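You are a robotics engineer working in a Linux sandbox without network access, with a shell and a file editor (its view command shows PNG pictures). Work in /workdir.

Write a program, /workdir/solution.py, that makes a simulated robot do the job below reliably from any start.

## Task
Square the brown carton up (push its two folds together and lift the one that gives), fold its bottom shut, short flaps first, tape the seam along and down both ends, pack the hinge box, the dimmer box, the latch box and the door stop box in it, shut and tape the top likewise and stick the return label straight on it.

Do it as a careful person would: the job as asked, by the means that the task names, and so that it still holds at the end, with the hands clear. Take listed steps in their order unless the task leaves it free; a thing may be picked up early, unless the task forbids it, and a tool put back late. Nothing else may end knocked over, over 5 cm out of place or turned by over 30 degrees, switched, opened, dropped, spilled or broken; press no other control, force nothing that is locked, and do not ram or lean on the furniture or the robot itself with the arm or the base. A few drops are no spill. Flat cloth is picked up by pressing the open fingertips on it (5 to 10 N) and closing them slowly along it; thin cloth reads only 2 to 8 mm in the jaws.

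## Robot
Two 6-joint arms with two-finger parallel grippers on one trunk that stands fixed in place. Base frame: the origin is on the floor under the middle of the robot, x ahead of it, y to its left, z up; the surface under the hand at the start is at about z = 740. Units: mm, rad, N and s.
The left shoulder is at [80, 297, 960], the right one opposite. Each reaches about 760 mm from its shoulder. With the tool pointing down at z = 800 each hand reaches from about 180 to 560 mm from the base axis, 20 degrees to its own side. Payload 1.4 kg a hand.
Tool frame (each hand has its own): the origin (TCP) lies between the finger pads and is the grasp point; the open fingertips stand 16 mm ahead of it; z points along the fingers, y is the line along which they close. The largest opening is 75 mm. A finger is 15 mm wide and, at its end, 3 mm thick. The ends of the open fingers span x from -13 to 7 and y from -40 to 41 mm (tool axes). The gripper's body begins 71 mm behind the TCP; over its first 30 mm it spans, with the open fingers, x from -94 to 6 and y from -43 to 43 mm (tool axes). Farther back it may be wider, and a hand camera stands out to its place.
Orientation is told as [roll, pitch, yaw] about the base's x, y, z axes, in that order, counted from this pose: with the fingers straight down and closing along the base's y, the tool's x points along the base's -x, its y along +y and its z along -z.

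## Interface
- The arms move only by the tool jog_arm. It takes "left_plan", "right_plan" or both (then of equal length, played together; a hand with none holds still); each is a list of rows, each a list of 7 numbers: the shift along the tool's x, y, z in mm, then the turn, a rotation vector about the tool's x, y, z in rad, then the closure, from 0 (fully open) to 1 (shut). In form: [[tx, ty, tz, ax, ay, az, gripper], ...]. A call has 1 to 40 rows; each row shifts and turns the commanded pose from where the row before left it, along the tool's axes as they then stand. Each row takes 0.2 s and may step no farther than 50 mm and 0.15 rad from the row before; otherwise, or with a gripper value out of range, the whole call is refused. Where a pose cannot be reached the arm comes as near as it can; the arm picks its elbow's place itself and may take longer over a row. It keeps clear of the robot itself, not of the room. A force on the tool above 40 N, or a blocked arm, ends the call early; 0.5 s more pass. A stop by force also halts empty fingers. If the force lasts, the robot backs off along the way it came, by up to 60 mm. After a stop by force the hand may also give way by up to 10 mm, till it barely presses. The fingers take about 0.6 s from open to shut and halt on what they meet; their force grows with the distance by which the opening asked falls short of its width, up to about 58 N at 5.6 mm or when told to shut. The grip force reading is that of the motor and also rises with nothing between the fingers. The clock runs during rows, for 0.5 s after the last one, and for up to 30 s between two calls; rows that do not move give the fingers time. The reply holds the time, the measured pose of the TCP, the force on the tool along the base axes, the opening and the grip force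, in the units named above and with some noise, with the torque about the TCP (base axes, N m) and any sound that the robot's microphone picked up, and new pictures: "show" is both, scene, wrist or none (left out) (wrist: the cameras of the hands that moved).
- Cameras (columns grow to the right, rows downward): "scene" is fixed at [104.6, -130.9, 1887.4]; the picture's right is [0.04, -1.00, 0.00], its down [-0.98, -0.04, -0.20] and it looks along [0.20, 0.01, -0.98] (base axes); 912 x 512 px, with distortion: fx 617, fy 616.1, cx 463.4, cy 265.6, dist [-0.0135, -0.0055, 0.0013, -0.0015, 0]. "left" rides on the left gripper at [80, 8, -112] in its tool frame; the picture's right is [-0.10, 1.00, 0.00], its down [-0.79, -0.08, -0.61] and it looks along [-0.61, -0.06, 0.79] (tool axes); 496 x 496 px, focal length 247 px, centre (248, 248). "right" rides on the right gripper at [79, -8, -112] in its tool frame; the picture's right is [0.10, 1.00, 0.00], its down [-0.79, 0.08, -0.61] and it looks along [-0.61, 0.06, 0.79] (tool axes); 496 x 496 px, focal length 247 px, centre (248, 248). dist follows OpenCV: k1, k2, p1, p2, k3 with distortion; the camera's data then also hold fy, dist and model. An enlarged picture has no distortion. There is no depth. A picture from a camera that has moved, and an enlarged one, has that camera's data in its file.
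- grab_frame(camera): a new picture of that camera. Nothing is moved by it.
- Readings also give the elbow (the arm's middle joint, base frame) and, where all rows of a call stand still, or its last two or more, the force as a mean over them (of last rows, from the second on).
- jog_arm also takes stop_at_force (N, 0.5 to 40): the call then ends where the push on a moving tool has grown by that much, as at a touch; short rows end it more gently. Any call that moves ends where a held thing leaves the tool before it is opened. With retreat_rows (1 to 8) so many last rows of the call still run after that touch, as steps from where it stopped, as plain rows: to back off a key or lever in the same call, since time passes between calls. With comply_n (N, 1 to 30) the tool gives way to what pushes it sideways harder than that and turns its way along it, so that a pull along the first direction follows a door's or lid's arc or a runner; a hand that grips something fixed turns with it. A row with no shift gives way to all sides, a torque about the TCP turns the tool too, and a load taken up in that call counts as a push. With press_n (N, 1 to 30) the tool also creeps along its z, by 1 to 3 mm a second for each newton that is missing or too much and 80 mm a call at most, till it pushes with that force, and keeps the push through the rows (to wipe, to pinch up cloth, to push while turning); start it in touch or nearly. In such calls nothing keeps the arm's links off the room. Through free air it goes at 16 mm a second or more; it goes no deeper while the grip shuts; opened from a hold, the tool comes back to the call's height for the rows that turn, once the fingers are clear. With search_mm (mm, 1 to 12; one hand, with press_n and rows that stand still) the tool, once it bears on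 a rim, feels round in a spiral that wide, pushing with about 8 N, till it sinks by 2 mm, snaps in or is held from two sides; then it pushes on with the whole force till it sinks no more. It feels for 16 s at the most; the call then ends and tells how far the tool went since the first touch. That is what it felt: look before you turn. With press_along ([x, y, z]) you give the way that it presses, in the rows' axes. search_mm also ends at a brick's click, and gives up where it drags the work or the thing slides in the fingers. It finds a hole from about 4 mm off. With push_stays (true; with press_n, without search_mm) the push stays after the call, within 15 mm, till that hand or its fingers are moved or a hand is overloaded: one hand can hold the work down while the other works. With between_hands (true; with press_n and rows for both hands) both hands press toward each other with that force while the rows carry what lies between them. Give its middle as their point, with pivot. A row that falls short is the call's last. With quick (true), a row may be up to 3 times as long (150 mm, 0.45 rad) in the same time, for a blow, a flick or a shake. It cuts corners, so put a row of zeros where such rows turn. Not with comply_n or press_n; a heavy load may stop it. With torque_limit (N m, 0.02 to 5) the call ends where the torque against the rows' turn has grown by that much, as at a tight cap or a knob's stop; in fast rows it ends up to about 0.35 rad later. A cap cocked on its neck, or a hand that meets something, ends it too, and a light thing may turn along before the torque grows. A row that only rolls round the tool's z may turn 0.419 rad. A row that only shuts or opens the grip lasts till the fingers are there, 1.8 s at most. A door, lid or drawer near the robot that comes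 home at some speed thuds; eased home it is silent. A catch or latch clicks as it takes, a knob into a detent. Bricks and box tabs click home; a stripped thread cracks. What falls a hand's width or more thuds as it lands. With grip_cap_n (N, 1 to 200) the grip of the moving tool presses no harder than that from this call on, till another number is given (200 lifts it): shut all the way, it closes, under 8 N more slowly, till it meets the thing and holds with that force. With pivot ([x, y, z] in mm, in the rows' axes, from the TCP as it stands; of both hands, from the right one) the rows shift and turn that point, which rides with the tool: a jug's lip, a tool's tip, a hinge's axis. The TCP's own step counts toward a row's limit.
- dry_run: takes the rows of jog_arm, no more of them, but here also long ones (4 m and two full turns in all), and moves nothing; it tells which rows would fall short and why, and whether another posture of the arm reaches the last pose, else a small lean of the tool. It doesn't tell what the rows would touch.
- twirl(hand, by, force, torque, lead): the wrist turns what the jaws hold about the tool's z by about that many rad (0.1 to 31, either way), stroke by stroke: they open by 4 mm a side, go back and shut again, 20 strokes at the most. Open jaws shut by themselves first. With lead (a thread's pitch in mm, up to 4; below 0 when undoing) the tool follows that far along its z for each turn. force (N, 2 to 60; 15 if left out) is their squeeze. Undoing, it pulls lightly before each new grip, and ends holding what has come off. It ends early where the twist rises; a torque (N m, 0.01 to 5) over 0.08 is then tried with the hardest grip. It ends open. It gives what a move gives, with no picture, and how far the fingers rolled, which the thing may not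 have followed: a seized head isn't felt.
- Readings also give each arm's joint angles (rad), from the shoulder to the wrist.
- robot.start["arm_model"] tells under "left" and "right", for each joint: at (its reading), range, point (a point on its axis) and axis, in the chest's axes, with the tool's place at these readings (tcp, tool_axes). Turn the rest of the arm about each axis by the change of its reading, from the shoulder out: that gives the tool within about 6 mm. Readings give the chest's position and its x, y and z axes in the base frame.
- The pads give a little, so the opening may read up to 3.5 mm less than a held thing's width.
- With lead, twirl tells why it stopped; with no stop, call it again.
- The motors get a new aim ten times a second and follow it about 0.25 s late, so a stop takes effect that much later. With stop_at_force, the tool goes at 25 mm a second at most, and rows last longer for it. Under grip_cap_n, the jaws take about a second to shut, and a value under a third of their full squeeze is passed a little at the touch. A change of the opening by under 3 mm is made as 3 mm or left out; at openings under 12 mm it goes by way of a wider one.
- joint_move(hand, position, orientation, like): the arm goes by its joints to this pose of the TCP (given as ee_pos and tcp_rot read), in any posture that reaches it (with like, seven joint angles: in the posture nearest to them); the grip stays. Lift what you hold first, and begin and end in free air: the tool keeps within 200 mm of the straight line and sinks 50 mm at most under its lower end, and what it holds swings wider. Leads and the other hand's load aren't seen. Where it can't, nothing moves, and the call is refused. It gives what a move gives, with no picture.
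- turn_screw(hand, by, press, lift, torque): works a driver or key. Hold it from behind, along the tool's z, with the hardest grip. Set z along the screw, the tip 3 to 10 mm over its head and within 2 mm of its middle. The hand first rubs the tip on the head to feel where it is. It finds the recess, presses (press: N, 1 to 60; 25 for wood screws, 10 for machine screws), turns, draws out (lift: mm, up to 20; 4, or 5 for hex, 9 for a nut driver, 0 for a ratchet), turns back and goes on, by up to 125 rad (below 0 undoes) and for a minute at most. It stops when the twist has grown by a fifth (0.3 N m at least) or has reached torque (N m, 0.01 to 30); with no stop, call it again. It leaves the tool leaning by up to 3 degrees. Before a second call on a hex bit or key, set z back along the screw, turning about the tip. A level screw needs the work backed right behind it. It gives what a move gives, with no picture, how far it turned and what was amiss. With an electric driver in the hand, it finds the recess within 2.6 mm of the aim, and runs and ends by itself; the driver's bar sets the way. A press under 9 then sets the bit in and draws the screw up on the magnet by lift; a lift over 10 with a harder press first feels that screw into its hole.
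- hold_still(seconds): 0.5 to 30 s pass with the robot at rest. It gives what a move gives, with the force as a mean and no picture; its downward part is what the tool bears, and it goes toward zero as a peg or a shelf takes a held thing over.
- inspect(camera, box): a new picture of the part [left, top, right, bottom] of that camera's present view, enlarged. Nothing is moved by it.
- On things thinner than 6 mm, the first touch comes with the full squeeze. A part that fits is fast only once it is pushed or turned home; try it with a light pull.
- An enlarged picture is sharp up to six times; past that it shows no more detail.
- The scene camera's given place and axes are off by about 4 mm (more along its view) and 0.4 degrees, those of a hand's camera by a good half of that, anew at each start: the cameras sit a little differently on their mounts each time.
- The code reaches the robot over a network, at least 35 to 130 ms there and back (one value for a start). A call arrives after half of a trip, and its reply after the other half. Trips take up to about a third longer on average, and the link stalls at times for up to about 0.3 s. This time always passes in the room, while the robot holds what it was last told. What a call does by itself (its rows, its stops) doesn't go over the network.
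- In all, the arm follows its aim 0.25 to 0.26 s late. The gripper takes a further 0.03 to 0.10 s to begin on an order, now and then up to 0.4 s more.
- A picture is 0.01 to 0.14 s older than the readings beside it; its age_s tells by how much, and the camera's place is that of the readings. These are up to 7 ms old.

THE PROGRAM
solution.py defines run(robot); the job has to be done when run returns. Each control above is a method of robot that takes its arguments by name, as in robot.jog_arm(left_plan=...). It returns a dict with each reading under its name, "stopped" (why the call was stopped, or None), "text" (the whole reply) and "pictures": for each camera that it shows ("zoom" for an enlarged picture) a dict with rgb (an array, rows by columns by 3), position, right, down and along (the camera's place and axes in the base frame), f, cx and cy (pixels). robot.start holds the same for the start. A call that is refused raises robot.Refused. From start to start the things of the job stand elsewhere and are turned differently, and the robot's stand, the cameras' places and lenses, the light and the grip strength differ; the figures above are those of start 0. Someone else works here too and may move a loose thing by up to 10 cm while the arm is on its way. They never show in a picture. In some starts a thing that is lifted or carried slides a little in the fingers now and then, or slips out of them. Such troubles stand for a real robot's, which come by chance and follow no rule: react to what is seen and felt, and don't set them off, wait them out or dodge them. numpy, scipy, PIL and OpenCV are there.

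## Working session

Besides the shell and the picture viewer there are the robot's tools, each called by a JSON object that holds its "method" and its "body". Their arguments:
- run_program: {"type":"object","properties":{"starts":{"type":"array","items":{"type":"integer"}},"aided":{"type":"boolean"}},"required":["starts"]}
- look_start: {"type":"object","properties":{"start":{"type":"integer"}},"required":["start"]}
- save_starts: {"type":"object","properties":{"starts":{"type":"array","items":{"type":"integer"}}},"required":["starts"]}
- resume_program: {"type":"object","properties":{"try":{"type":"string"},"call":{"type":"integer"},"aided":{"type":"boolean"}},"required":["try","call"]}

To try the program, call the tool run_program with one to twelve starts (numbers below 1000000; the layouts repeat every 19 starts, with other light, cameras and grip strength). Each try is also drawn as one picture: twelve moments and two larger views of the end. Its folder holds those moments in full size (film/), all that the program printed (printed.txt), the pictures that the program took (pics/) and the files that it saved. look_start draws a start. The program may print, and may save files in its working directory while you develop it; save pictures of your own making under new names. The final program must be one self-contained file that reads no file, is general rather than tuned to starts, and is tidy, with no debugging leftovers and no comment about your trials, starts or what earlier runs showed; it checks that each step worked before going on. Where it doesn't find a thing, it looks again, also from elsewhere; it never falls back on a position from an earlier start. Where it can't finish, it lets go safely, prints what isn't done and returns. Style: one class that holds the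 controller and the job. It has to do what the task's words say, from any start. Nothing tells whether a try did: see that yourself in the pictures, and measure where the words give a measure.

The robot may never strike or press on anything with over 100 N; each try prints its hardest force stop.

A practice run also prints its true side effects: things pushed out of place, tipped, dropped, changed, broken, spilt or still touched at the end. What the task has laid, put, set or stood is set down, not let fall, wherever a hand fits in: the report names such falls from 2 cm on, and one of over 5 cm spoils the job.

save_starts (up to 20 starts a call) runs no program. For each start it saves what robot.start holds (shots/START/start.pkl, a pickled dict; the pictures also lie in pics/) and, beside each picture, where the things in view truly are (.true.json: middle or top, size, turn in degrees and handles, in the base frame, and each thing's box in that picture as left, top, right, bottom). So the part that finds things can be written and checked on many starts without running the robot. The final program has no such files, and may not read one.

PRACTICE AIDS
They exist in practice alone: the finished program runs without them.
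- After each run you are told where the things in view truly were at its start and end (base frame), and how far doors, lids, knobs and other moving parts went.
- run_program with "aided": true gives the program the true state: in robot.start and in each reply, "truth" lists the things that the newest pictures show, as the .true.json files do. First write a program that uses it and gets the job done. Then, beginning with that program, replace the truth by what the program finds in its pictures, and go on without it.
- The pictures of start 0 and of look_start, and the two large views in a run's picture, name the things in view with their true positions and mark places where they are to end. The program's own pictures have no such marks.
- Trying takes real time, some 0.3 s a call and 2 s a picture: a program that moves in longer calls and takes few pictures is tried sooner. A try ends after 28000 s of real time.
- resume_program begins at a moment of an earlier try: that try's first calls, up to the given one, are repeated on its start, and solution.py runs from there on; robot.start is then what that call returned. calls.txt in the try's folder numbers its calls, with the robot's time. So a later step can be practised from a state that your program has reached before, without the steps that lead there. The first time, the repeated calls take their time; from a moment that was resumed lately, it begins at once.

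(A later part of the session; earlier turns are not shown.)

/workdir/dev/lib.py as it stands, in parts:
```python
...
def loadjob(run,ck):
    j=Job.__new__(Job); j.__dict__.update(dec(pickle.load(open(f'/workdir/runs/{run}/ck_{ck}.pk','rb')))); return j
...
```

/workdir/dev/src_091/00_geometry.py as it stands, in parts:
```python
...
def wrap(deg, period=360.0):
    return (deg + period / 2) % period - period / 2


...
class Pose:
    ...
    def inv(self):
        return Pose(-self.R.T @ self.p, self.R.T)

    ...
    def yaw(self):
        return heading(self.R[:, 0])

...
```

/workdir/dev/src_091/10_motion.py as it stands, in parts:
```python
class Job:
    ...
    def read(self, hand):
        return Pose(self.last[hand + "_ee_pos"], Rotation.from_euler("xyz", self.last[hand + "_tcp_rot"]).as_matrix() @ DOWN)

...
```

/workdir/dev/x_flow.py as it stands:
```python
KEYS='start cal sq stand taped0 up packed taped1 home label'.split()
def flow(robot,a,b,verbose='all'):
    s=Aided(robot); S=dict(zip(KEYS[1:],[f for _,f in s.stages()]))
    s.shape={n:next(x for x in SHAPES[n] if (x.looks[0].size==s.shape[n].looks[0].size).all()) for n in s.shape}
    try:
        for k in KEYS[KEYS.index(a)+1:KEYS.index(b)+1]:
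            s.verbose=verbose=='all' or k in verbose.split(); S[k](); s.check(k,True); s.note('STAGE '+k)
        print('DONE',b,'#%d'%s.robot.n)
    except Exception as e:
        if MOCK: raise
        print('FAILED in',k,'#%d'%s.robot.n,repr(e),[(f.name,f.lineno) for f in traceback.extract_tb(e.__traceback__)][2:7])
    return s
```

View /workdir/runs/093_start18/pics/000_scene.png

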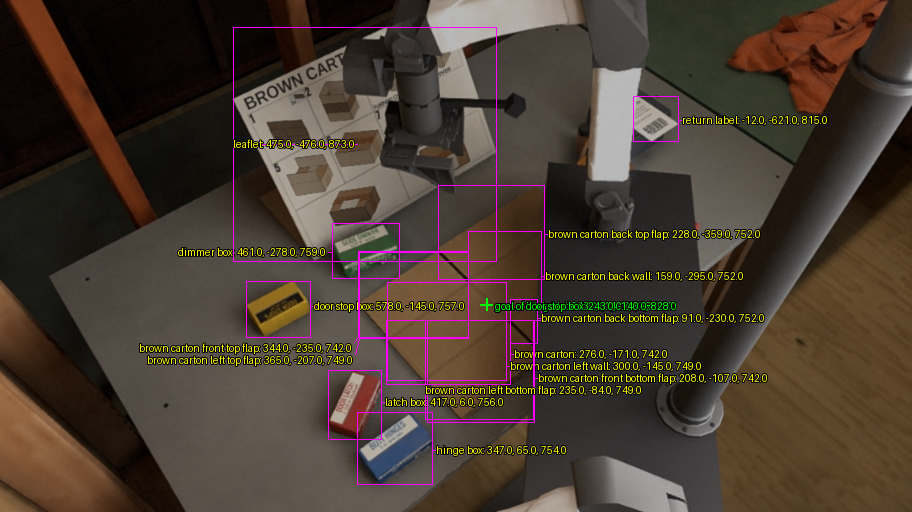

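```bash
cd /workdir && cat dev/m2.sh && cat dev/lib.py && ls dev | head -100 | tr '\n' ' '; ls shots | tr '\n' ' '
```

```text
#!/bin/bash
# mock on two cores
cd /workdir; L=(${@:-0 1 2 3 4 5 6 7 8 9 10 11 12 13 14 15 16 17})
printf '%s\n' ${L[@]} | OMP_NUM_THREADS=1 OPENBLAS_NUM_THREADS=1 xargs -P2 -I{} sh -c 'python3 dev/mockall.py {} > /tmp/mock_{}.txt 2>&1'
for l in ${L[@]}; do cat /tmp/mock_$l.txt; done | sed -E "s/ +/ /g; s/ 740\. ?//g; s/\.[0-9]?//g; s/ box//g; s/'//g; s/shift //g" | cut -c1-330
import glob,sys,json
exec(''.join(open(f).read() for f in sorted(glob.glob('/workdir/src/[0-8]*.py')))+open('/workdir/dev/harness.py').read())
def loadview(run,n):
    v=View.__new__(View); v.__dict__.update(dec(pickle.load(open(f'/workdir/runs/{run}/v{n:03d}.pk','rb')))); v.rgb=cv2.imread(f'/workdir/runs/{run}/v{n:03d}.png')[...,::-1].copy(); return v
def loadtruth(run,n): return {t['name'].replace('brown carton ',''):t for t in pickle.load(open(f'/workdir/runs/{run}/t{n:03d}.pk','rb')) or []}
def viewlist(run): return sorted(int(f.split('/v')[-1][:-3]) for f in glob.glob(f'/workdir/runs/{run}/v[0-9]*.pk'))
def loadjob(run,ck):
    j=Job.__new__(Job); j.__dict__.update(dec(pickle.load(open(f'/workdir/runs/{run}/ck_{ck}.pk','rb')))); return j
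def alltruth(s):
    T={}
    for c in ('scene','left','right'):
        for t in json.load(open(f'/workdir/shots/{s%19}/pics/000_{c}.true.json'))['things']: T[t['name'].replace('brown carton ','')]=t
    return T
def poly(im,v,Pts,col=(0,255,255),closed=True,k=1):
    Pts=vec(Pts)
    if closed: Pts=np.vstack([Pts,Pts[:1]])
    for a,b in zip(Pts[:-1],Pts[1:]):
        Q=a+(b-a)*np.linspace(0,1,12)[:,None]; Q=Q[(Q-v.pose.p)@v.pose.R[:,2]>10]
        if len(Q)>1: cv2.polylines(im,[np.round((v.project(Q)*k-.5)*16).astype(np.int32)],False,col,1,cv2.LINE_AA,4)
def rect(v,o,ex,ey,xr,yr,sc,grid=None):
    X,Y=np.meshgrid(np.arange(xr[0],xr[1],1/sc),np.arange(yr[1],yr[0],-1/sc))
    im=v.sample(v.project(vec(o)+X[...,None]*vec(ex)+Y[...,None]*vec(ey)),v.rgb)
    if grid:
        g=im.copy()
        for x in range(int(np.ceil(xr[0]/grid)*grid),int(xr[1]),grid):
            u=int((x-xr[0])*sc); cv2.line(g,(u,0),(u,g.shape[0]),(0,255,255),1); cv2.putText(im,str(x),(u+2,12),0,.35,(255,255,0),1)
        for y in range(int(np.ceil(yr[0]/grid)*grid),int(yr[1]),grid):
            w=int((yr[1]-y)*sc); cv2.line(g,(0,w),(g.shape[1],w),(0,255,255),1); cv2.putText(im,str(y),(2,w-2),0,.35,(255,255,0),1)
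        im=cv2.addWeighted(im,.75,g,.25,0)
    return im
def save(im,f='/tmp/m.png'): Image.fromarray(im).save(f)
def tile(ims,cols,w=None):
    if w: ims=[cv2.resize(i,(w,int(i.shape[0]*w/i.shape[1])),interpolation=cv2.INTER_AREA) for i in ims]
    h=max(i.shape[0] for i in ims);w=max(i.shape[1] for i in ims)
    ims=[np.pad(i,((0,h-i.shape[0]),(0,w-i.shape[1]),(0,0))) for i in ims]; ims+=[ims[0]*0]*(-len(ims)%cols)
    save(np.vstack([np.hstack(ims[i:i+cols]) for i in range(0,len(ims),cols)]))
exec(open('/workdir/dev/x_common.py').read())
def draw(im,v,parts,col=(0,255,255),k=1):
    e=edge_points(parts); P_=np.einsum("nij,nj->ni", vec([b.pose.R for b in parts])[e[0]], e[1]) + vec([b.pose.p for b in parts])[e[0]]
    for u in v.project(P_[v.outline(parts,e,3)[0]]): cv2.circle(im,tuple(np.int32((u*k-.5)*16).tolist()),24,col,-1,cv2.LINE_AA,4)
def fixview(j,v):
    for k in 'balls grey grid arm_depth depth'.split(): setattr(v,k,None)
    v.maps={}
    if not hasattr(v,'strain'): v.strain=.5+(norm(j.goal[v.name].push[:3])/5 if v.name!='scene' else 0)
    if getattr(v,'hands',None) is None: v.hands={h:(forward(h,inverse(h,p)[0]-j.offset[h]*(v.call>24)),w) for h,(p,w) in v.arms.items()}
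    return j.place_view(v)
def surveyed(run):
    j=loadjob(run,'cal'); j.things={}; j.carton=None; j.grey={}; j.held={h:None for h in HANDS}
    V=[loadview(run,n) for n in viewlist(run) if n<=j.ncall]
    for v in V:
        if not hasattr(v,'arms'):
            L=[l for l in open(f'/workdir/runs/{run}/log.txt') if 'left_ee_pos' in l and int(l.split()[0][1:])<=v.call]
            if L:
                g=lambda k:json.loads(re.search(k+r': (\[[^]]*\])',L[-1])[1]); v.arms={h:(Pose(g(h+'_ee_pos'),Rotation.from_euler('xyz',g(h+'_tcp_rot')).as_matrix()@DOWN),0) for h in HANDS}
    V=[fixview(j,v) for v in V if hasattr(v,'arms')]; j.learn_grey(V); return j,V
def show(v,parts,reach=3,H=496):
    k=H/v.rgb.shape[0]; im=cv2.resize(v.rgb,None,fx=k,fy=k)
    e=edge_points(parts); P_=np.einsum("nij,nj->ni", vec([b.pose.R for b in parts])[e[0]], e[1]) + vec([b.pose.p for b in parts])[e[0]]
    i,out,end,clear,filled=v.outline(parts,e,reach)
    for u,c,f in zip(v.project(P_[i]),clear,filled): cv2.circle(im,tuple(np.int32((u*k-.5)*16).tolist()),32,(0,255,0) if c>.5 else (0,120,255) if f>.5 else (255,0,0),-1,cv2.LINE_AA,4)
    return im
def getviews(j,run,a,b): return [fixview(j,loadview(run,n)) for n in viewlist(run) if a<=n<=b]
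def why(j,hand,way,opening,*without):
    for p in way:
        b=j.balls(hand,p,opening); G={n:distance(b,j.blocks(*[m for m in ['table','trunk','carton',*j.things] if m!=n])) for n in ['table','trunk','carton',*j.things] if n not in without}
        n=min(G,key=G.get); print(I(p.p),'room %.0f'%j.room(hand,p),I(np.degrees(inverse(hand,p)[0])),n,'%.0f'%G[n])
def found(L):
    run=[f for f in sorted(glob.glob('/workdir/runs/*/ck_found.pk')) if int(f.split('start')[-1].split('/')[0])%19==int(L)][-1].split('/')[-2]
    j=loadjob(run,'found'); j.note=lambda *a:0; j.plan_spots(); return j
b.py b.sh ba.py ba2.py ba3.py banked_079.py banked_092.py base.py call.sh clean.py e1.py e10.py e11.py e12.py e13.py e14.py e15.py e16.py e17.py e18.py e2.py e3.py e4.py e5.py e6.py e7.py e8.py e9.py ed.py f.sh ft.py gunerr.py harness.py ke.py kin.py lib.py m2.sh mock.py mockall.py mont.py near.py near2.py notes.sh plan.py poise.py reg2.py reg_all.py reg_carton.py shc.py src_091 tools.py v.py x_aided.py x_common.py x_flow.py 0 1 10 11 12 13 14 15 16 17 18 2 3 4 5 6 7 8 9 
```

```bash
cd /workdir && cat dev/mockall.py dev/mock.py; cat > /tmp/dist.py <<'E'
exec(open('/workdir/dev/lib.py').read())
for L in range(19):
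    fs=[f for f in sorted(glob.glob('/workdir/runs/*/ck_found.pk')) if int(f.split('start')[-1].split('/')[0])%19==L]
    if not fs: print(L,'none'); continue
    j=loadjob(fs[-1].split('/')[-2],'found')
    S=j.homes; F=S['leaflet']
    def r(n):
        p=F.inv()@S[n]; return '%s(%d,%d,%d)'%(n[:3],p.p[0],p.p[1],wrap(p.yaw(),180 if 'box' in n else 360))
    print(L,'leaf(%d,%d,%d)'%(*F.p[:2],F.yaw()),'cart(%d,%d,%d)|'%(*S['carton'].p[:2],S['carton'].yaw()),*[r(n) for n in S if n!='leaflet'])
E
python3 /tmp/dist.py
```

```text
"""kinematic dry run from the truth or a found-checkpoint: mockall.py layouts..."""
import io
exec(open('/workdir/dev/lib.py').read()); exec(open('/workdir/dev/x_aided.py').read()); exec(open('/workdir/dev/x_flow.py').read())
import os
LOG={}
MOCK=True; STATE=''
class Mock:
    Refused=ValueError
    def __init__(s,st): s.st=st; s.state=dict(st,stopped=None,text='heard: rip',truth=None); s.start=dict(s.state); s.pose={h:Pose(st[h+'_ee_pos'],Rotation.from_euler('xyz',st[h+'_tcp_rot']).as_matrix()@DOWN) for h in HANDS}
    def jog_arm(s,**k):
        for h in HANDS:
            for r in k.get(h+'_plan',[]): s.pose[h]=s.pose[h]@Pose(r[:3],rot(r[3:6])); s.state[h+'_grip_width']=max(3,75*(1-r[6]))
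            s.state[h+'_ee_pos']=list(s.pose[h].p); s.state[h+'_tcp_rot']=list(Rotation.from_matrix(s.pose[h].R@DOWN).as_euler('xyz'))
        s.state['time']+=.5+.2*max(len(k.get(h+'_plan',[])) for h in HANDS); return dict(s.state)
class M(Aided):
    def views_of(s,*a): return []
    def snap(s,*a,**k): pass
    def survey(s): s.move(**{h:Pose((250,k*500,990),rz(-20*k)@ry(-10)@DOWN) for h,k in SIDE.items()},joints=True)
    def check(s,*a): pass
    def find_all(s,views):
        for n,p in SP.items(): s.put(n,p,SHAPES[n][0])
        s.learn_grey=lambda v:0; Job.find_all(s,[]); s.table=CK['table']; s.offset=CK['offset']; s.goal={h:s.at(h) for h in HANDS}
Aided=M
def fit(views,model,seeds,*a): return vec(seeds[0]),1
for L in sys.argv[1:]:
    fs=[f for f in sorted(glob.glob('/workdir/runs/*/ck_found.pk')) if int(f.split('start')[-1].split('/')[0])%19==int(L)]
    if not fs and L=='8': fs=['/workdir/runs/062_start8/ck_cal.pk']
    if not fs: continue
    CK=dec(pickle.load(open(fs[-1],'rb'))); SP=CK['spots']; d='/tmp/mock/%s'%L; os.makedirs(d,exist_ok=True); os.chdir(d); open('notes.txt','w')
    INJECT[:]=eval('['+os.environ.get('INJ','')+']')
    m=Mock(pickle.load(open('/workdir/shots/%s/start.pkl'%L,'rb'))); o=io.StringIO(); t=time.time()
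    try:
        with contextlib.redirect_stdout(o): flow(m,'start','label','')
    except Exception: o.write('!! '+''.join(traceback.format_exc().splitlines(True)[-5:]).replace('\n',' |')+'\n')
    open('out.txt','w').write(o.getvalue())
    print('==',L,'%.0f s, cpu %.0f'%(m.state['time'],time.time()-t),[l.split('|')[0].split(' ',1)[1].strip() for l in open('notes.txt') if l.split()[1] in('spots','shift','rest','label')])
    print(''.join(dict.fromkeys(l for l in o.getvalue().splitlines(True) if '!!' in l or 'While' in l)),end='',flush=True)
"""kinematic dry run of solution.py: mock.py checkpoint"""
import sys,os,glob,pickle,io,contextlib,traceback
ck=os.path.abspath(sys.argv[1]); os.makedirs('/tmp/mock',exist_ok=True); os.chdir('/tmp/mock')
exec(open('/workdir/solution.py').read())
d=dec(pickle.load(open(ck,'rb'))); truth={}
for f in sorted(glob.glob(os.path.dirname(ck)+'/t[0-9]*.pk')):
    if int(f.split('/t')[-1][:-3])<=d['ncall']: truth.update({t['name']:t for t in pickle.load(open(f,'rb')) or []})
st=pickle.load(open('/workdir/shots/%d/start.pkl'%(int(os.path.dirname(ck).split('start')[-1])%19),'rb'))
class Mock:
    Refused=ValueError
    def __init__(s): s.pose=dict(d['sent']); s.state=dict(d['last'],truth=list(truth.values()),stopped=None,text='heard: rip'); s.start=dict(s.state)
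    def jog_arm(s,**k):
        for h in HANDS:
            for r in k.get(h+'_plan',[]): s.pose[h]=s.pose[h]@Pose(r[:3],rot(r[3:6])); s.state[h+'_grip_width']=max(3,75*(1-r[6]))
            s.state[h+'_ee_pos']=list(s.pose[h].p); s.state[h+'_tcp_rot']=list(Rotation.from_matrix(s.pose[h].R@DOWN).as_euler('xyz'))
        s.state['time']+=.5+.2*max(len(k.get(h+'_plan',[])) for h in HANDS); return dict(s.state)
    def hold_still(s,**k): return dict(s.state)
    def grab_frame(s,camera): return dict(text='',pictures={camera:st['pictures'][camera]})
    def inspect(s,camera,box): return dict(text='',pictures={'zoom':st['pictures'][camera]})
o=io.StringIO(); m=Mock(); MOCK=True
try:
    with contextlib.redirect_stdout(o): run(m)
except Exception: print(''.join(traceback.format_exc().splitlines(True)[-12:]))
print(''.join(l for l in o.getvalue().splitlines(True) if '!!' in l or l.startswith('#') or '-v' in sys.argv),end='')
print('mock: %.0f s'%(m.state['time']-m.start['time']))
0 leaf(688,12,-2) cart(238,115,6)| gun(-268,-369,5) lab(-361,-569,24) hin(-499,276,35) dim(-369,332,-44) lat(-168,34,-59) doo(-228,168,32) car(-452,86,8)
1 leaf(785,96,6) cart(370,97,14)| gun(-284,-303,-3) lab(-416,-508,3) hin(-372,228,-3) dim(-419,350,-50) lat(-144,182,-81) doo(-273,372,-41) car(-412,44,8)
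2 leaf(746,186,-2) cart(517,263,-3)| gun(-186,-327,9) lab(-209,-536,15) hin(-409,186,-83) dim(-336,337,3) lat(-81,273,39) doo(-207,270,-6) car(-231,67,0)
3 leaf(769,10,0) cart(440,98,0)| gun(-274,-294,1) lab(-230,-437,0) hin(-365,350,-16) dim(-176,286,-3) lat(-246,383,-86) doo(-130,142,-6) car(-329,85,0)
4 leaf(817,151,5) cart(481,205,5)| gun(-273,-298,2) lab(-230,-442,0) hin(-466,337,-72) dim(-355,369,70) lat(-155,360,85) doo(-136,214,2) car(-330,83,0)
5 leaf(851,90,-9) cart(470,215,-10)| gun(-257,-314,7) lab(-246,-489,-1) hin(-504,240,-24) dim(-329,360,-55) lat(-153,337,-2) doo(-219,229,-39) car(-396,63,-1)
6 leaf(776,-31,-3) cart(402,146,-3)| gun(-278,-207,-4) lab(-306,-424,22) hin(-450,367,-85) dim(-269,391,-57) lat(-130,262,86) doo(-164,105,-65) car(-384,152,0)
7 leaf(756,-1,-5) cart(436,112,-5)| gun(-274,-293,1) lab(-230,-437,0) hin(-440,272,61) dim(-351,304,88) lat(-455,388,47) doo(-147,367,76) car(-328,86,0)
8 leaf(680,44,1) cart(351,122,1)| gun(-273,-294,1) lab(-229,-437,0) hin(-321,400,76) dim(-131,377,-9) lat(-270,279,-66) doo(-124,258,-1) car(-327,85,0)
9 leaf(741,50,8) cart(401,141,16)| gun(-255,-224,-6) lab(-306,-409,8) hin(-340,452,16) dim(-61,415,-40) lat(-227,354,-73) doo(-43,286,-64) car(-322,142,7)
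10 leaf(762,49,3) cart(394,84,-5)| gun(-220,-250,3) lab(-224,-458,-13) hin(-476,308,-76) dim(-94,353,27) lat(-377,381,-6) doo(-264,308,-57) car(-365,54,-9)
11 leaf(740,160,2) cart(350,158,9)| gun(-267,-385,7) lab(-324,-566,-21) hin(-470,288,89) dim(-368,295,-89) lat(-236,193,30) doo(-113,297,53) car(-389,16,6)
12 leaf(755,7,-4) cart(405,127,-5)| gun(-228,-282,2) lab(-181,-457,13) hin(-524,265,-87) dim(-435,285,78) lat(-318,263,12) doo(-155,307,83) car(-357,91,0)
13 leaf(756,-11,3) cart(420,53,3)| gun(-276,-297,1) lab(-231,-441,0) hin(-436,344,82) dim(-138,143,-54) lat(-257,273,29) doo(-129,380,-76) car(-331,84,0)
14 leaf(680,-27,4) cart(449,110,5)| gun(-271,-226,-9) lab(-352,-408,11) hin(-362,353,58) dim(-359,485,-10) lat(-243,400,82) doo(-91,413,27) car(-219,154,0)
15 leaf(825,48,0) cart(498,138,-1)| gun(-274,-295,1) lab(-231,-438,0) hin(-436,307,89) dim(-350,307,88) lat(-268,307,-88) doo(-118,339,-87) car(-327,86,0)
16 leaf(677,1,6) cart(407,135,5)| gun(-279,-249,-18) lab(-416,-401,-32) hin(-379,413,-82) dim(-278,369,84) lat(-188,380,68) doo(-111,340,69) car(-252,164,-1)
17 leaf(727,2,-1) cart(450,78,9)| gun(-243,-281,7) lab(-166,-478,3) hin(-378,287,89) dim(-377,435,-80) lat(-186,369,14) doo(-5,343,-72) car(-279,68,10)
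18 none
```

```bash
cd /workdir && cat dev/x_aided.py dev/x_flow.py | head -150
```

```text
class Aided(Dev):
    flipped=property(lambda s:s.carton.lower.min()>80)
    def look(s,*a):
        v=Dev.look(s,*a); s.seen={**getattr(s,'seen',{}),**{t['name'].replace('brown carton ',''):t for t in v.truth or []}}; return v
    def play(s,*a,**k): s.seen={}; return Dev.play(s,*a,**k)
    def true_carton(s,T):
        c=s.carton; K={'left':0,'right':1,'back':3 if s.flipped else 2,'front':2 if s.flipped else 3}; T=dict(T); up,lo=c.upper.copy(),c.lower.copy(); sq=c.square
        if 'brown carton' in T: T['front wall']=T['brown carton']
        for n,t in T.items():
            w=n.split()
            if n in('left wall','right wall','back wall'): sq=t['now'] if (w[0]!='back')!=s.flipped else 180-t['now']
            if w[-1]=='flap': (up if (w[1]=='bottom')!=s.flipped else lo)[K[w[0]]]=t['now']
        def res(x):
            m=Carton(spot_at(*x),c.height,sq,up,lo); r=[(x[2]-c.spot.yaw())*.01]
            for n,t in T.items():
                w=n.split()
                if w[-1]=='wall': r+=list(m.wall(K[w[0]])[0].p-t['centre'])
                if w[-1]=='flap': r+=list(m.flap(K[w[0]],1 if (w[1]=='bottom')!=s.flipped else -1)(0,0,42.5)-t['centre'])
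            return r
        o=least_squares(res,[*c.spot.p[:2],c.spot.yaw()]); return Carton(spot_at(*o.x),c.height,sq,up,lo),np.abs(o.fun).max()
    def find_carton(s,*a,**k):
        if MOCK: return 0
        s.check('c%03d'%s.robot.n,True)
        try: return Job.find_carton(s,*a,**k)
        finally:
            e=s.carton; o=' carton #%d %s sq%d sc%d'%(s.robot.n,I([*e.spot.p[:2],e.spot.yaw()]),e.square,s.noted[-1])
            if s.seen:
                c,bad=s.true_carton(s.seen); d=c.spot.inv()@e.spot; o+=' err%s %s %s%s'%(I([*d.p[:2],d.yaw(),e.square-c.square]),I(c.upper),I(c.lower),' BAD%d'%bad if bad>5 else '')
                if bad>5 or c.spot.off(e.spot,100)>26: print(o)
            open('notes.txt','a').write('#%d'%s.robot.n+o+'\n')
    def find(s,n):
        if MOCK: return 0
        d=Job.find(s,n)
        if d>8: P(' ',n,'moved',d,'#%d'%s.robot.n)
        return d
    def search(s,n,views,*a):
        if MOCK: return True
        r=Job.search(s,n,views,*a); T={t['name'].replace('brown carton ',''):t for v in views for t in v.truth or []}; sc=s.noted[-1]; t=None
        if n=='gun' and 'red tape gun' in T: t=gun_frame(T)@Gun.LYING.inv()
        if n in BOXES and n in T: t=Pose(T[n]['centre'],rz(T[n]['yaw']))
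        e=r and t and np.r_[(s.spots[n].p-t.p)[:2],wrap(s.spots[n].yaw()-t.yaw(),180)]
        if (not r and len(a)!=2) or (r and t and abs(e).max()>28): print('  search #%d'%s.robot.n,n,r,'sc%d'%sc,I(e) if r and t else '')
        return r
    def taped(s): return Job.taped(s) if not MOCK else (Job.taped(s),s.carton.upper.min()>85)[1]
    def labelled(s):
        s.nlab=getattr(s,'nlab',0)+1; return Job.labelled(s) if not MOCK else s.nlab>1
    def span(s): return Job.span(s) if not MOCK else -10*s.robot.n
    def find_all(s,views): Job.find_all(s,views); s.check('found',True)
    def plan_spots(s): Job.plan_spots(s); s.note('spots',*[I([*p.p[:2],p.yaw()]) for p in (s.fold_spot,s.tape_spot,s.pack_spots[0])])
    def still_holds(s,h): return s.carried[h] if MOCK else Job.still_holds(s,h)
    def find_held(s,h):
        if MOCK: return
        s.check('g%03d'%s.robot.n,True)
        try: Job.find_held(s,h)
        finally:
            if s.noted[0]=='held' and (abs(s.noted[1]).max()>9 or s.noted[2]<40): P('  held #%d'%s.robot.n,s.carried[h],*s.noted[1:])
    def find_seam(s):
        if not MOCK: Job.find_seam(s)
        if s.inject('yaw'): s.put_carton(s.carton.moved(s.carton.spot@Pose((94*sin(-6),0,0),rz(-6))))
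    def inject(s,key):
        key=key+('T' if s.carton and s.carton.height==Carton.ON_BOTTOM else 'B')
        if key in INJECT: INJECT.remove(key); print('  INJECT',key,s.robot.n); return True
    def note(s,*a):
        Dev.note(s,*a)
        if a[0]=='grasp' and (a[1] or a[2]<0): print('!! grasp',a[1],round(a[2]))
        if a[0]=='near' and a[1]>62 and s.inject('near'): raise Failed('injected')
        if a[0] in ('far','push','roll','turned','keel') and s.inject(' '.join(str(v) for v in a[:2])): raise Failed('injected')
INJECT=[]
KEYS='start cal sq stand taped0 up packed taped1 home label'.split()
def flow(robot,a,b,verbose='all'):
    s=Aided(robot); S=dict(zip(KEYS[1:],[f for _,f in s.stages()]))
    s.shape={n:next(x for x in SHAPES[n] if (x.looks[0].size==s.shape[n].looks[0].size).all()) for n in s.shape}
    try:
        for k in KEYS[KEYS.index(a)+1:KEYS.index(b)+1]:
            s.verbose=verbose=='all' or k in verbose.split(); S[k](); s.check(k,True); s.note('STAGE '+k)
        print('DONE',b,'#%d'%s.robot.n)
    except Exception as e:
        if MOCK: raise
        print('FAILED in',k,'#%d'%s.robot.n,repr(e),[(f.name,f.lineno) for f in traceback.extract_tb(e.__traceback__)][2:7])
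    return s
```

```bash
cd /workdir && cat src/45_folding* src/70_label*
```

```text
    # ---- flaps

    NEAR_STYLES = [(cant, y, lean) for cants in ((18, 25), (32,)) for y, lean in ((-5, 20), (-20, 15), (-35, 10), (-62, 0), (-35, 20), (-70, 10))
                   for cant in cants]

    @staticmethod
    def astride(hand, wall, lean, cant=0.0):
        """Tool axes that point down a wall and close across it, the wrist leaning toward the shoulder."""
        along = wall.R[:, 1] * np.sign(wall.R[:, 1] @ (wall.p - vec(60, 300 * SIDE[hand], 0)))
        return rot(wall.R[:, 1] * np.radians(cant)) @ pointing(heading(along), 90 - lean)

    def pinch(self, *hands):
        self.move(**{h: self.aim(h) for h in hands}, grip=1.0, rest=3, grip_cap_n=200)
        self.need(min(self.width(h) for h in hands) > 1.0, "a flap was missed")

    def let_go(self, hand, opening=40, rise=50):
        self.jaws(hand, opening, rest=1)
        self.go(hand, [self.raised(hand, rise / 2), self.raised(hand, rise)], speed=100)

    def take_ends(self, spot, hands=HANDS):
        """Pinch the short flaps and set the carton square on a spot."""
        stages, grasps = [self.carton] + [self.carton.moved(self.carton.spot.toward(spot, t), 90) for t in np.linspace(0.125, 1, 8)], {}
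        for hand in hands:
            def way(lean, k=HANDS.index(hand)):
                poses = [Pose(c.flap(k)(0, SIDE[hand] * 27, 74), self.astride(hand, c.wall(k)[0], lean)) for c in stages]
                return [poses[0] + (0, 0, 40)] + poses

            grasps[hand] = way(*self.choose(hand, way, product((20, 28, 36, 44, 12, 52)), self.blocks("carton", *self.packed()), 55,
                                            enough=6, least=-4, what="taking a short flap"))
        self.approach_carton(**{h: (grasps[h][0], 55) for h in hands})
        self.move(**{h: grasps[h][1] for h in hands}, speed=70)
        self.pinch(*hands)
        self.move(**{h: grasps[h][2:] for h in hands}, speed=60, spin=20, rest=1)
        self.put_carton(stages[-1])
        self.point = {h: vec(0, 0, 16) for h in HANDS}

    def tuck(self, hand, k):
        """Push a short flap in, far enough past shut to make up for its springing back. The other hand holds the carton."""
        wall, other = self.carton.wall(k)[0], OTHER[hand]
        hold = self.aim(other).ahead(0)

        def opening(angle):
            """Wide enough for the flap's edge to pass the inner finger."""
            return np.interp(angle, (0, 48, 100, 122), (4, 52, 52, 36))

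        def pose(lean, angle):
            radius, flap = np.interp(angle, (100, 134), (60, 36)), self.carton.flap(k, 1, angle)
            point = flap(0, SIDE[hand] * (32 - 0.8 * lean), radius)
            goal = tip_at(point - wall.R[:, 0] * opening(angle) / 2, self.astride(hand, wall, lean))
            return goal.pushing(-flap.R[:, 0] * min(240, 15 * angle) / radius, point)

        lean, = self.choose(hand, lambda lean: [pose(lean, a) for a in (30, 85, 134)], product((10, 14, 18, 26)),
                            self.blocks("carton", *self.packed()) + self.carton.blocks()[6:8], 36, self.balls(other), enough=4, least=-8, what="a short flap")
        angles = [a for a in (5, 12, 20, 30, 42, 55, 70, 85, 100, 112, 122) if a > self.carton.upper[k]]
        if angles[0] > 30:
            self.travel(hand, self.raised(hand, 40, pose(lean, angles[0] - 15)), 52)
        for angle in angles + ([127, 128] if self.packed() else [130, 134]):
            goal = pose(lean, angle)
            self.firm(**{hand: goal, other: hold.pushing(-goal.push[:3] * (1, 1, 0) - 5 * UP)}, free={other: UP},
                      grip={hand: 1 - opening(angle) / 75})
            self.note("push", angle)
            self.on_track(hand, within=24)
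            self.carton.upper[k] = max(0, angle - 52)
        self.ease()
        self.move(**{hand: [pose(lean, 112), pose(lean, 85).ahead(0)], other: hold}, speed=90)
        self.let_go(hand, 36, 100)
        self.carton.upper[k] = 78

    def keel(self, cant):
        """The shut right fingers with their long back edge level on both short flaps."""
        R = self.carton.pose.R @ rz(90) @ rx(cant) @ pointing(0, 50, 180)
        return Pose(self.carton.pose(-22, 52, Carton.SHORT + 1) - R @ vec(-8, 0, 16), R)

    def on_side(self, k, y, R, angle, opening=0.0, push=0.0, slant=0.0):
        """The outer pad's end on a long flap, pushing down on it at a slant toward the seam."""
        side = 1 - 2 * (k % 2)
        point = self.carton.flap(k, 1, angle)(min(opening, 2), side * y, 66)
        outward = R[:, 1] * np.sign(side * R[:, 1] @ self.carton.pose.R[:, 0])
        force = self.carton.pose.R @ ry(side * slant) @ UP * -push
        return tip_at(point - outward * opening / 2, R).pushing(force, point)

    def on_far(self, lean, angle, tilt, *push):
        return self.on_side(2, 94, self.carton.pose.R @ ry(-tilt) @ pointing(-90, 90 - lean), angle, *push)

    def on_near(self, cant, y, lean, angle, *push):
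        return self.on_side(3, y, self.carton.pose.R @ ry(-cant) @ pointing(90, 90 - lean, 180), angle, *push)

    def fold_in(self):
        """Fold the short flaps in and the far flap half over them, and turn the carton onto the spot for taping.
        The hands stay on the long flaps."""
        upright = [hand for hand, angle in zip(HANDS, self.carton.upper) if angle < 30]
        if upright:
            self.take_ends(self.fold_spot, upright)
        if self.carton.upper[0] < 75:
            self.tuck("left", 0)
        around, far, near = self.blocks("carton", *self.packed()), self.on_far, self.on_near

        def turned(pose, t=1.0, spot=self.tape_spot):
            turn = self.carton.spot.toward(spot, t) @ self.carton.spot.inv()
            return Pose(turn(pose.p), turn.R @ pose.R, np.r_[turn.R @ pose.push[:3], turn.R @ pose.push[3:]])

        def turn_to(spot, *hands):
            self.move(**{h: [turned(self.aim(h), t, spot) for t in np.linspace(0.125, 1, 8)] for h in hands}, speed=50, spin=15, rest=1)
            self.put_carton(self.carton.moved(spot))

        lean, = self.choose("left", lambda lean: [far(lean, -10, -10), far(lean, 42, 42), turned(far(lean, 42, 42))],
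                            product((42, 36, 30, 24)), around, 20, enough=6, what="the far flap")
        bent = min(self.carton.upper[2], 42)
        self.travel("left", far(lean, bent, bent) + 45 * self.carton.flap(2, 1, bent).R[:, 2], 56)
        self.go("left", far(lean, bent, bent), speed=70)
        self.pinch("left")
        if self.carton.upper[3] > 14:  # the near flap is bent in already and keeps the short ones down
            self.go("left", [far(lean, angle, angle, 0, 4, 8) for angle in np.linspace(bent, 42, 4)], speed=60, spin=25)
            return turn_to(self.tape_spot, "left")
        if not upright:
            self.go("left", [far(lean, angle, angle) for angle in np.linspace(bent, 0, 5)], speed=60, spin=25)
            turn_to(self.fold_spot, "left")
        carton = self.carton
        self.go("left", far(lean, -10, -10), speed=60)  # leant out, so that the short flap doesn't rub on it
        carton.upper[2] = 0
        if carton.upper[1] < 75:
            self.tuck("right", 1)
        keel = self.keel(*self.choose("right", lambda cant: [self.keel(cant) + up * UP for up in (100, 0)], product((0, -8, -14)),
                                      around + Carton(carton.spot, carton.height).blocks()[6:8], 0, enough=4, least=-8, what="the short flaps"))
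        self.travel("right", keel + 100 * UP, 0)
        self.point["right"] = keel.inv()(carton.pose(-22, 0, Carton.SHORT))
        for up, force in ((15, 0), (2, 2), (0, 3), (0, 3)):
            self.firm(right=(keel + up * UP).pushing(-force * UP, keel(self.point["right"])), cap=5)
            self.note("keel")
        self.go("left", [far(lean, angle, angle, 0, 6, 8) for angle in range(0, 43, 6)], speed=60, spin=25)
        self.note("far")
        self.on_track("left")
        self.ease()
        self.go("right", [keel + 15 * UP, keel + 95 * UP])
        carton.upper[2], self.point["right"] = Carton.SET * 42, vec(0, 0, 16)
        option = self.choose("right", lambda *o: [near(25, *o[1:], 0).ahead(-40), near(*o, 0)] + [turned(near(*o, a, 60 - a / 4)) for a in (0, 35, 90)],
                             self.NEAR_STYLES, around, 40, self.balls("left", turned(far(lean, 90, -10)), 36), enough=7, least=-6,
                             what="the near flap")
        self.travel("right", near(25, *option[1:], 0).ahead(-40), 50)
        self.go("right", [near(*option, 0), near(*option, -option[0])], speed=70)
        self.pinch("right")
        turn_to(self.tape_spot, *HANDS)
        self.note("turned")

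    def fold_near(self, style, hold):
        """Push the near flap shut along its arc, no faster than it follows, while the left hand holds against it.
        Tells whether the fingertip has kept its place on the flap."""
        carton, angle, shifted = self.carton, self.carton.upper[3], self.miss("left")
        start = self.on_near(*style, angle - 25, 60)
        self.ease()
        if start.off(self.aim("right"), 0) > 100:
            self.travel("right", self.raised("right", 35, start), 60)
        self.move(left=hold, right=start, grip={"right": 1 - 60 / 75}, speed=70, rest=1)
        for _ in range(18):
            opening = 60 - angle / 4
            goal = self.on_near(*style, angle, opening, min(7, 3 + angle / 11), np.interp(angle, (14, 56, 90), (90, 48, 0)))
            self.firm(right=goal, left=hold.pushing(-goal.push[:3] * (0.8, 0.8, 0), carton.pose(85, 30, Carton.LONG)),
                      grip={"right": 1 - opening / 75}, free={"right": UP} if angle < 50 else None)
            lag, _, slip = (self.miss("right") - (self.miss("left") - shifted) * (1, 1, 0)) @ carton.flap(3, 1, angle).R
            self.note("near", round(angle), lag, slip)
            if abs(slip) > 20:
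                break
            carton.upper[3] = max(carton.upper[3], Carton.SET * (angle - lag) - 4)
            if angle == 90 and lag < 10:
                return True
            angle = min(90, angle + np.clip(16 - lag, 0, 11))
        return False

    def press_shut(self):
        """Fold the flaps in and press the long ones down, the near one first. The left hand stays on both."""
        shut, far, near = self.carton.upper.min() > 85, self.on_far, self.on_near
        if not shut:
            self.fold_in()
        carton, around, hold = self.carton, self.blocks("carton", *self.packed()), self.aim("left")
        lean, = self.choose("left", lambda lean: [far(lean, 42, 42), far(lean, 90, -5)], product((42, 36, 30, 24)), around, 20, enough=6,
                            what="the far flap")
        pin = far(lean, 90, 0, 46).pushing(-18 * UP, carton.pose(0, 94, Carton.LONG))
        if shut:
            self.travel("left", pin.ahead(0) + 40 * UP, 46)
            return self.go("left", [pin.ahead(0), pin], speed=60)
        left = np.vstack([self.balls("left", far(lean, *stage), stage[2]) for stage in ((42, 42, 0), (90, 0, 46))])
        styles = sorted(self.NEAR_STYLES, key=lambda o: near(*o, -o[0]).off(self.aim("right"), 100))
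        option = self.choose("right", lambda *o: [near(*o, a, 60 - a / 4) for a in (carton.upper[3], 35, 90)], styles, around, 40, left,
                             enough=2, least=-8, what="the near flap")
        self.need(any(self.fold_near(option, hold) for _ in range(3)), "the near flap did not fold")
        self.ease()
        self.move(left=hold, right=near(*option, 90, 0, 7), grip={"right": 1.0}, speed=60, rest=1)
        self.move(left=hold, right=near(*option, 90, 0, 13))
        hold = self.resting("right").pushing(-13 * UP, carton.pose(-21, option[1], Carton.LONG))
        for angle in (42, 46, 52, 60, 70, 80, 90, 90):
            opening = np.interp(angle, (42, 46, 60, 80), (0, 20, 36, 46))
            goal = far(lean, angle, np.interp(angle, (46, 80, 90), (42, 2, -3)), opening, 7, 0.6 * (90 - angle))
            self.firm(left=goal, right=hold.pushing(-goal.push[:3] * (0.7, 0.7, 0)), grip={"left": 1 - opening / 75}, free={"right": UP})
            self.note("far", angle)
            self.on_track("left", within=22 + max(0, carton.upper[2] + 12 - angle))  # a flap that was folded before runs ahead
            carton.upper[2] = max(carton.upper[2], Carton.SET * angle)
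        self.ease()
        self.move(left=pin, right=hold.pushing(7 * UP))
        self.go("right", [hold.ahead(0), self.raised("right", 50)], speed=80)
        self.note("pin")
        carton.upper[:] = 90

    # ---- the label

    @staticmethod
    def hanging(place, bend):
        """The label, from where it is pinched: flat in its first third, and bending down from there."""
        parts, edge = [], place @ Pose((-5, 0, 0))
        for turn in (0, bend, bend / 4):
            edge = edge @ Pose(R=ry(turn)) @ Pose((38, 0, 0))
            parts.append(Block(edge @ Pose((-19, 0, 0)), (38, 76, 0.6), "white"))
        return parts

    def label_place(self):
        """The middle of the near flap."""
        return self.carton.pose @ Pose((-43, 0, Carton.HALF[2]), rz(-90))

    def swivel(self, spot):
        """Turn the shut carton to the left, with a push on each long wall."""
        stages, ways = [self.carton.moved(self.carton.spot.toward(spot, t)) for t in np.linspace(0, 1, 7)], {}
        for k, hand in enumerate(HANDS, 2):
            def way(lean):
                walls = [(stages[0], 22, 85), (stages[0], 22, 25), *[(c, 3, 25) for c in stages], (stages[-1], 22, 25), (stages[-1], 22, 85)]
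                return [tip_at(c.wall(k)[0](gap, 85, up), self.astride(hand, c.wall(k)[0], lean)) for c, gap, up in walls]

            ways[hand] = way(*self.choose(hand, way, product((20, 32, 8, 44, -5)), self.blocks("carton", *BOXES), 0, enough=8, what="a turn"))
        self.approach_carton(**{h: (ways[h][0], 0) for h in HANDS})
        self.move(**ways, speed=50, spin=20)
        self.put_carton(stages[-1])

    def stick_label(self):
        """Take the label by its free end, lay it on the near flap from the other end on, and press it down with the left hand."""
        top, blocks = self.label_place(), self.blocks("label") + self.things["label"][1:]

        def picking(hold, dip):
            label = self.spots["label"] @ LABEL.pose
            astride = label @ Pose((-36 - dip / 9, 0, -3), ry(dip)) @ Pose((-16, 0, 0)) @ hold
            pinch = label @ Pose((-21, 0, 0), ry(dip)) @ Pose((-34, 0, 0)) @ hold  # the free end is bent up from where it sticks
            return [astride.ahead(-38), astride, pinch, pinch + label.R @ vec(-25, 0, 65)]

        def laying(hold, dip):
            heights = (95, 66, 52, 38, 25, 33 * sin(dip))
            return [top @ Pose((57 - np.sqrt(108 ** 2 - min(up, 60) ** 2), 0, up), ry(dip)) @ hold for up in heights]

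        def pressing(bearing, dip, roll, x=36, up=3):
            return tip_at(top(x, 0, up), pointing(bearing, dip, roll))

        def plan(roll, bearing):
            hold = Pose(R=pointing(bearing, 0, roll))
            found = [self.best(dips, lambda dip, beat: self.rate("right", way(hold, dip), blocks, 24, touching=45, beat=beat), 5)
                     for way, dips in ((picking, (20, 26, 32, 40, 48, 56)), (laying, (20, 26, 32, 40)))]
            other, around = self.balls("right", laying(hold, found[1][0])[-1], 24), self.blocks("carton")
            found.append(self.best(product((-50, -20, -80, 10), (50, 65, 38), (0, 90, -90)),
                                   lambda style, beat: self.rate("left", [pressing(*style), pressing(*style, 50, 60)], around, 0, other, beat=beat), 8))
            return hold, *zip(*found)

        plans = (plan(*option) for option in product((90, -90), (0, 12, -12, 24, -24)))
        (hold, (steep, dip, style), rooms), room = self.best(plans, lambda plan, _: min(plan[2]), 5)
        self.note("label", steep, dip, style, rooms)
        self.need(room > -3, "the hands have no room for the label")
        before = picking(hold, steep)[0], max(24, 0.68 * steep)
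        self.travel("right", *before)
        self.need(self.find("label") < 12, "the label was moved")
        self.travel("right", *before)
        _, astride, pinch, lifted = picking(hold, steep)
        trim = self.settle(within=1.5, right=astride)["right"]
        self.play({"right": [(astride.toward(pinch, t) + trim, 1 - (1 - t) * before[1] / 75) for t in np.linspace(0, 1, 7)]})
        self.jaws("right", 0, grip_cap_n=200)
        self.go("right", lifted, speed=40)
        self.note("lifted")
        self.need(self.width("right") > 0.05, "the label was missed")
        self.watch("left", top(0, 0, 70), facing=unit(UP + top.R[:, 0]))
        self.held["right"] = placed(hold.inv(), chain((30, 0, 0, 30), (80, 0, -15, 38), 3))
        self.travel("right", laying(hold, dip)[0] + 25 * UP, speed=150)
        self.settle(within=1.5, right=laying(hold, dip)[0])
        tool, views = self.at("right"), self.screened(self.views_of(top(0, 0, 70), 130))
        x, score = fit(views, lambda x: self.hanging(tool @ hold.inv() @ Pose((*x[:2], 0), rz(x[2])), x[3]), [(2, 0, 0, 14)],
                       (7, 5, 6, 12), 16)
        self.note("hanging", x, score * 100)
        self.held["right"] = None
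        x *= score > 0.35
        way = laying(Pose((*x[:2], 0), rz(x[2])).inv() @ hold, dip)
        trim = self.settle(within=1.2, right=way[0])["right"]
        self.travel("left", pressing(*style, 75, 70), 0)
        for pose in way[1:]:
            self.go("right", pose + trim, speed=30, rest=1)
            self.note("lay")
        self.go("left", pressing(*style, 36, 15), speed=60)
        self.dab(pressing(*style))
        self.jaws("right", 10)
        self.note("opened")
        back = top.R @ vec(-45, 0, 3)
        self.go("right", [way[-1] + back, way[-1] + back + 60 * UP], speed=40)
        self.note("away")
        self.watch("right", top.p)
        for x in (0, -38):
            self.go("left", [self.aim("left").ahead(0) + 22 * UP, pressing(*style, x, 25)], speed=60)
            self.dab(pressing(*style, x))
        self.go("left", [self.aim("left").ahead(0), self.raised("left", 50)], speed=60)

    def dab(self, pose):
        self.go("left", [pose, pose.pushing(-9 * UP, pose(0, 0, 16))], speed=50, rest=4)
        self.note("dab")

    def labelled(self):
        """Whether the label is seen lying straight on the carton."""
        self.see_carton()
        top = self.label_place()
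        x, score = fit(self.screened(self.views_of(top.p, 150)), lambda x: [Block(top @ Pose((*x[:2], 0.5), rz(x[2])), LABEL.size, "white")],
                       [(0, 0, 0)], (20, 20, 15))
        self.note("labelled", x, score * 100)
        if score > 0.4 and abs(x[2]) > 8:
            print("The label lies %.0f degrees askew." % abs(x[2]))
        return score > 0.4
```

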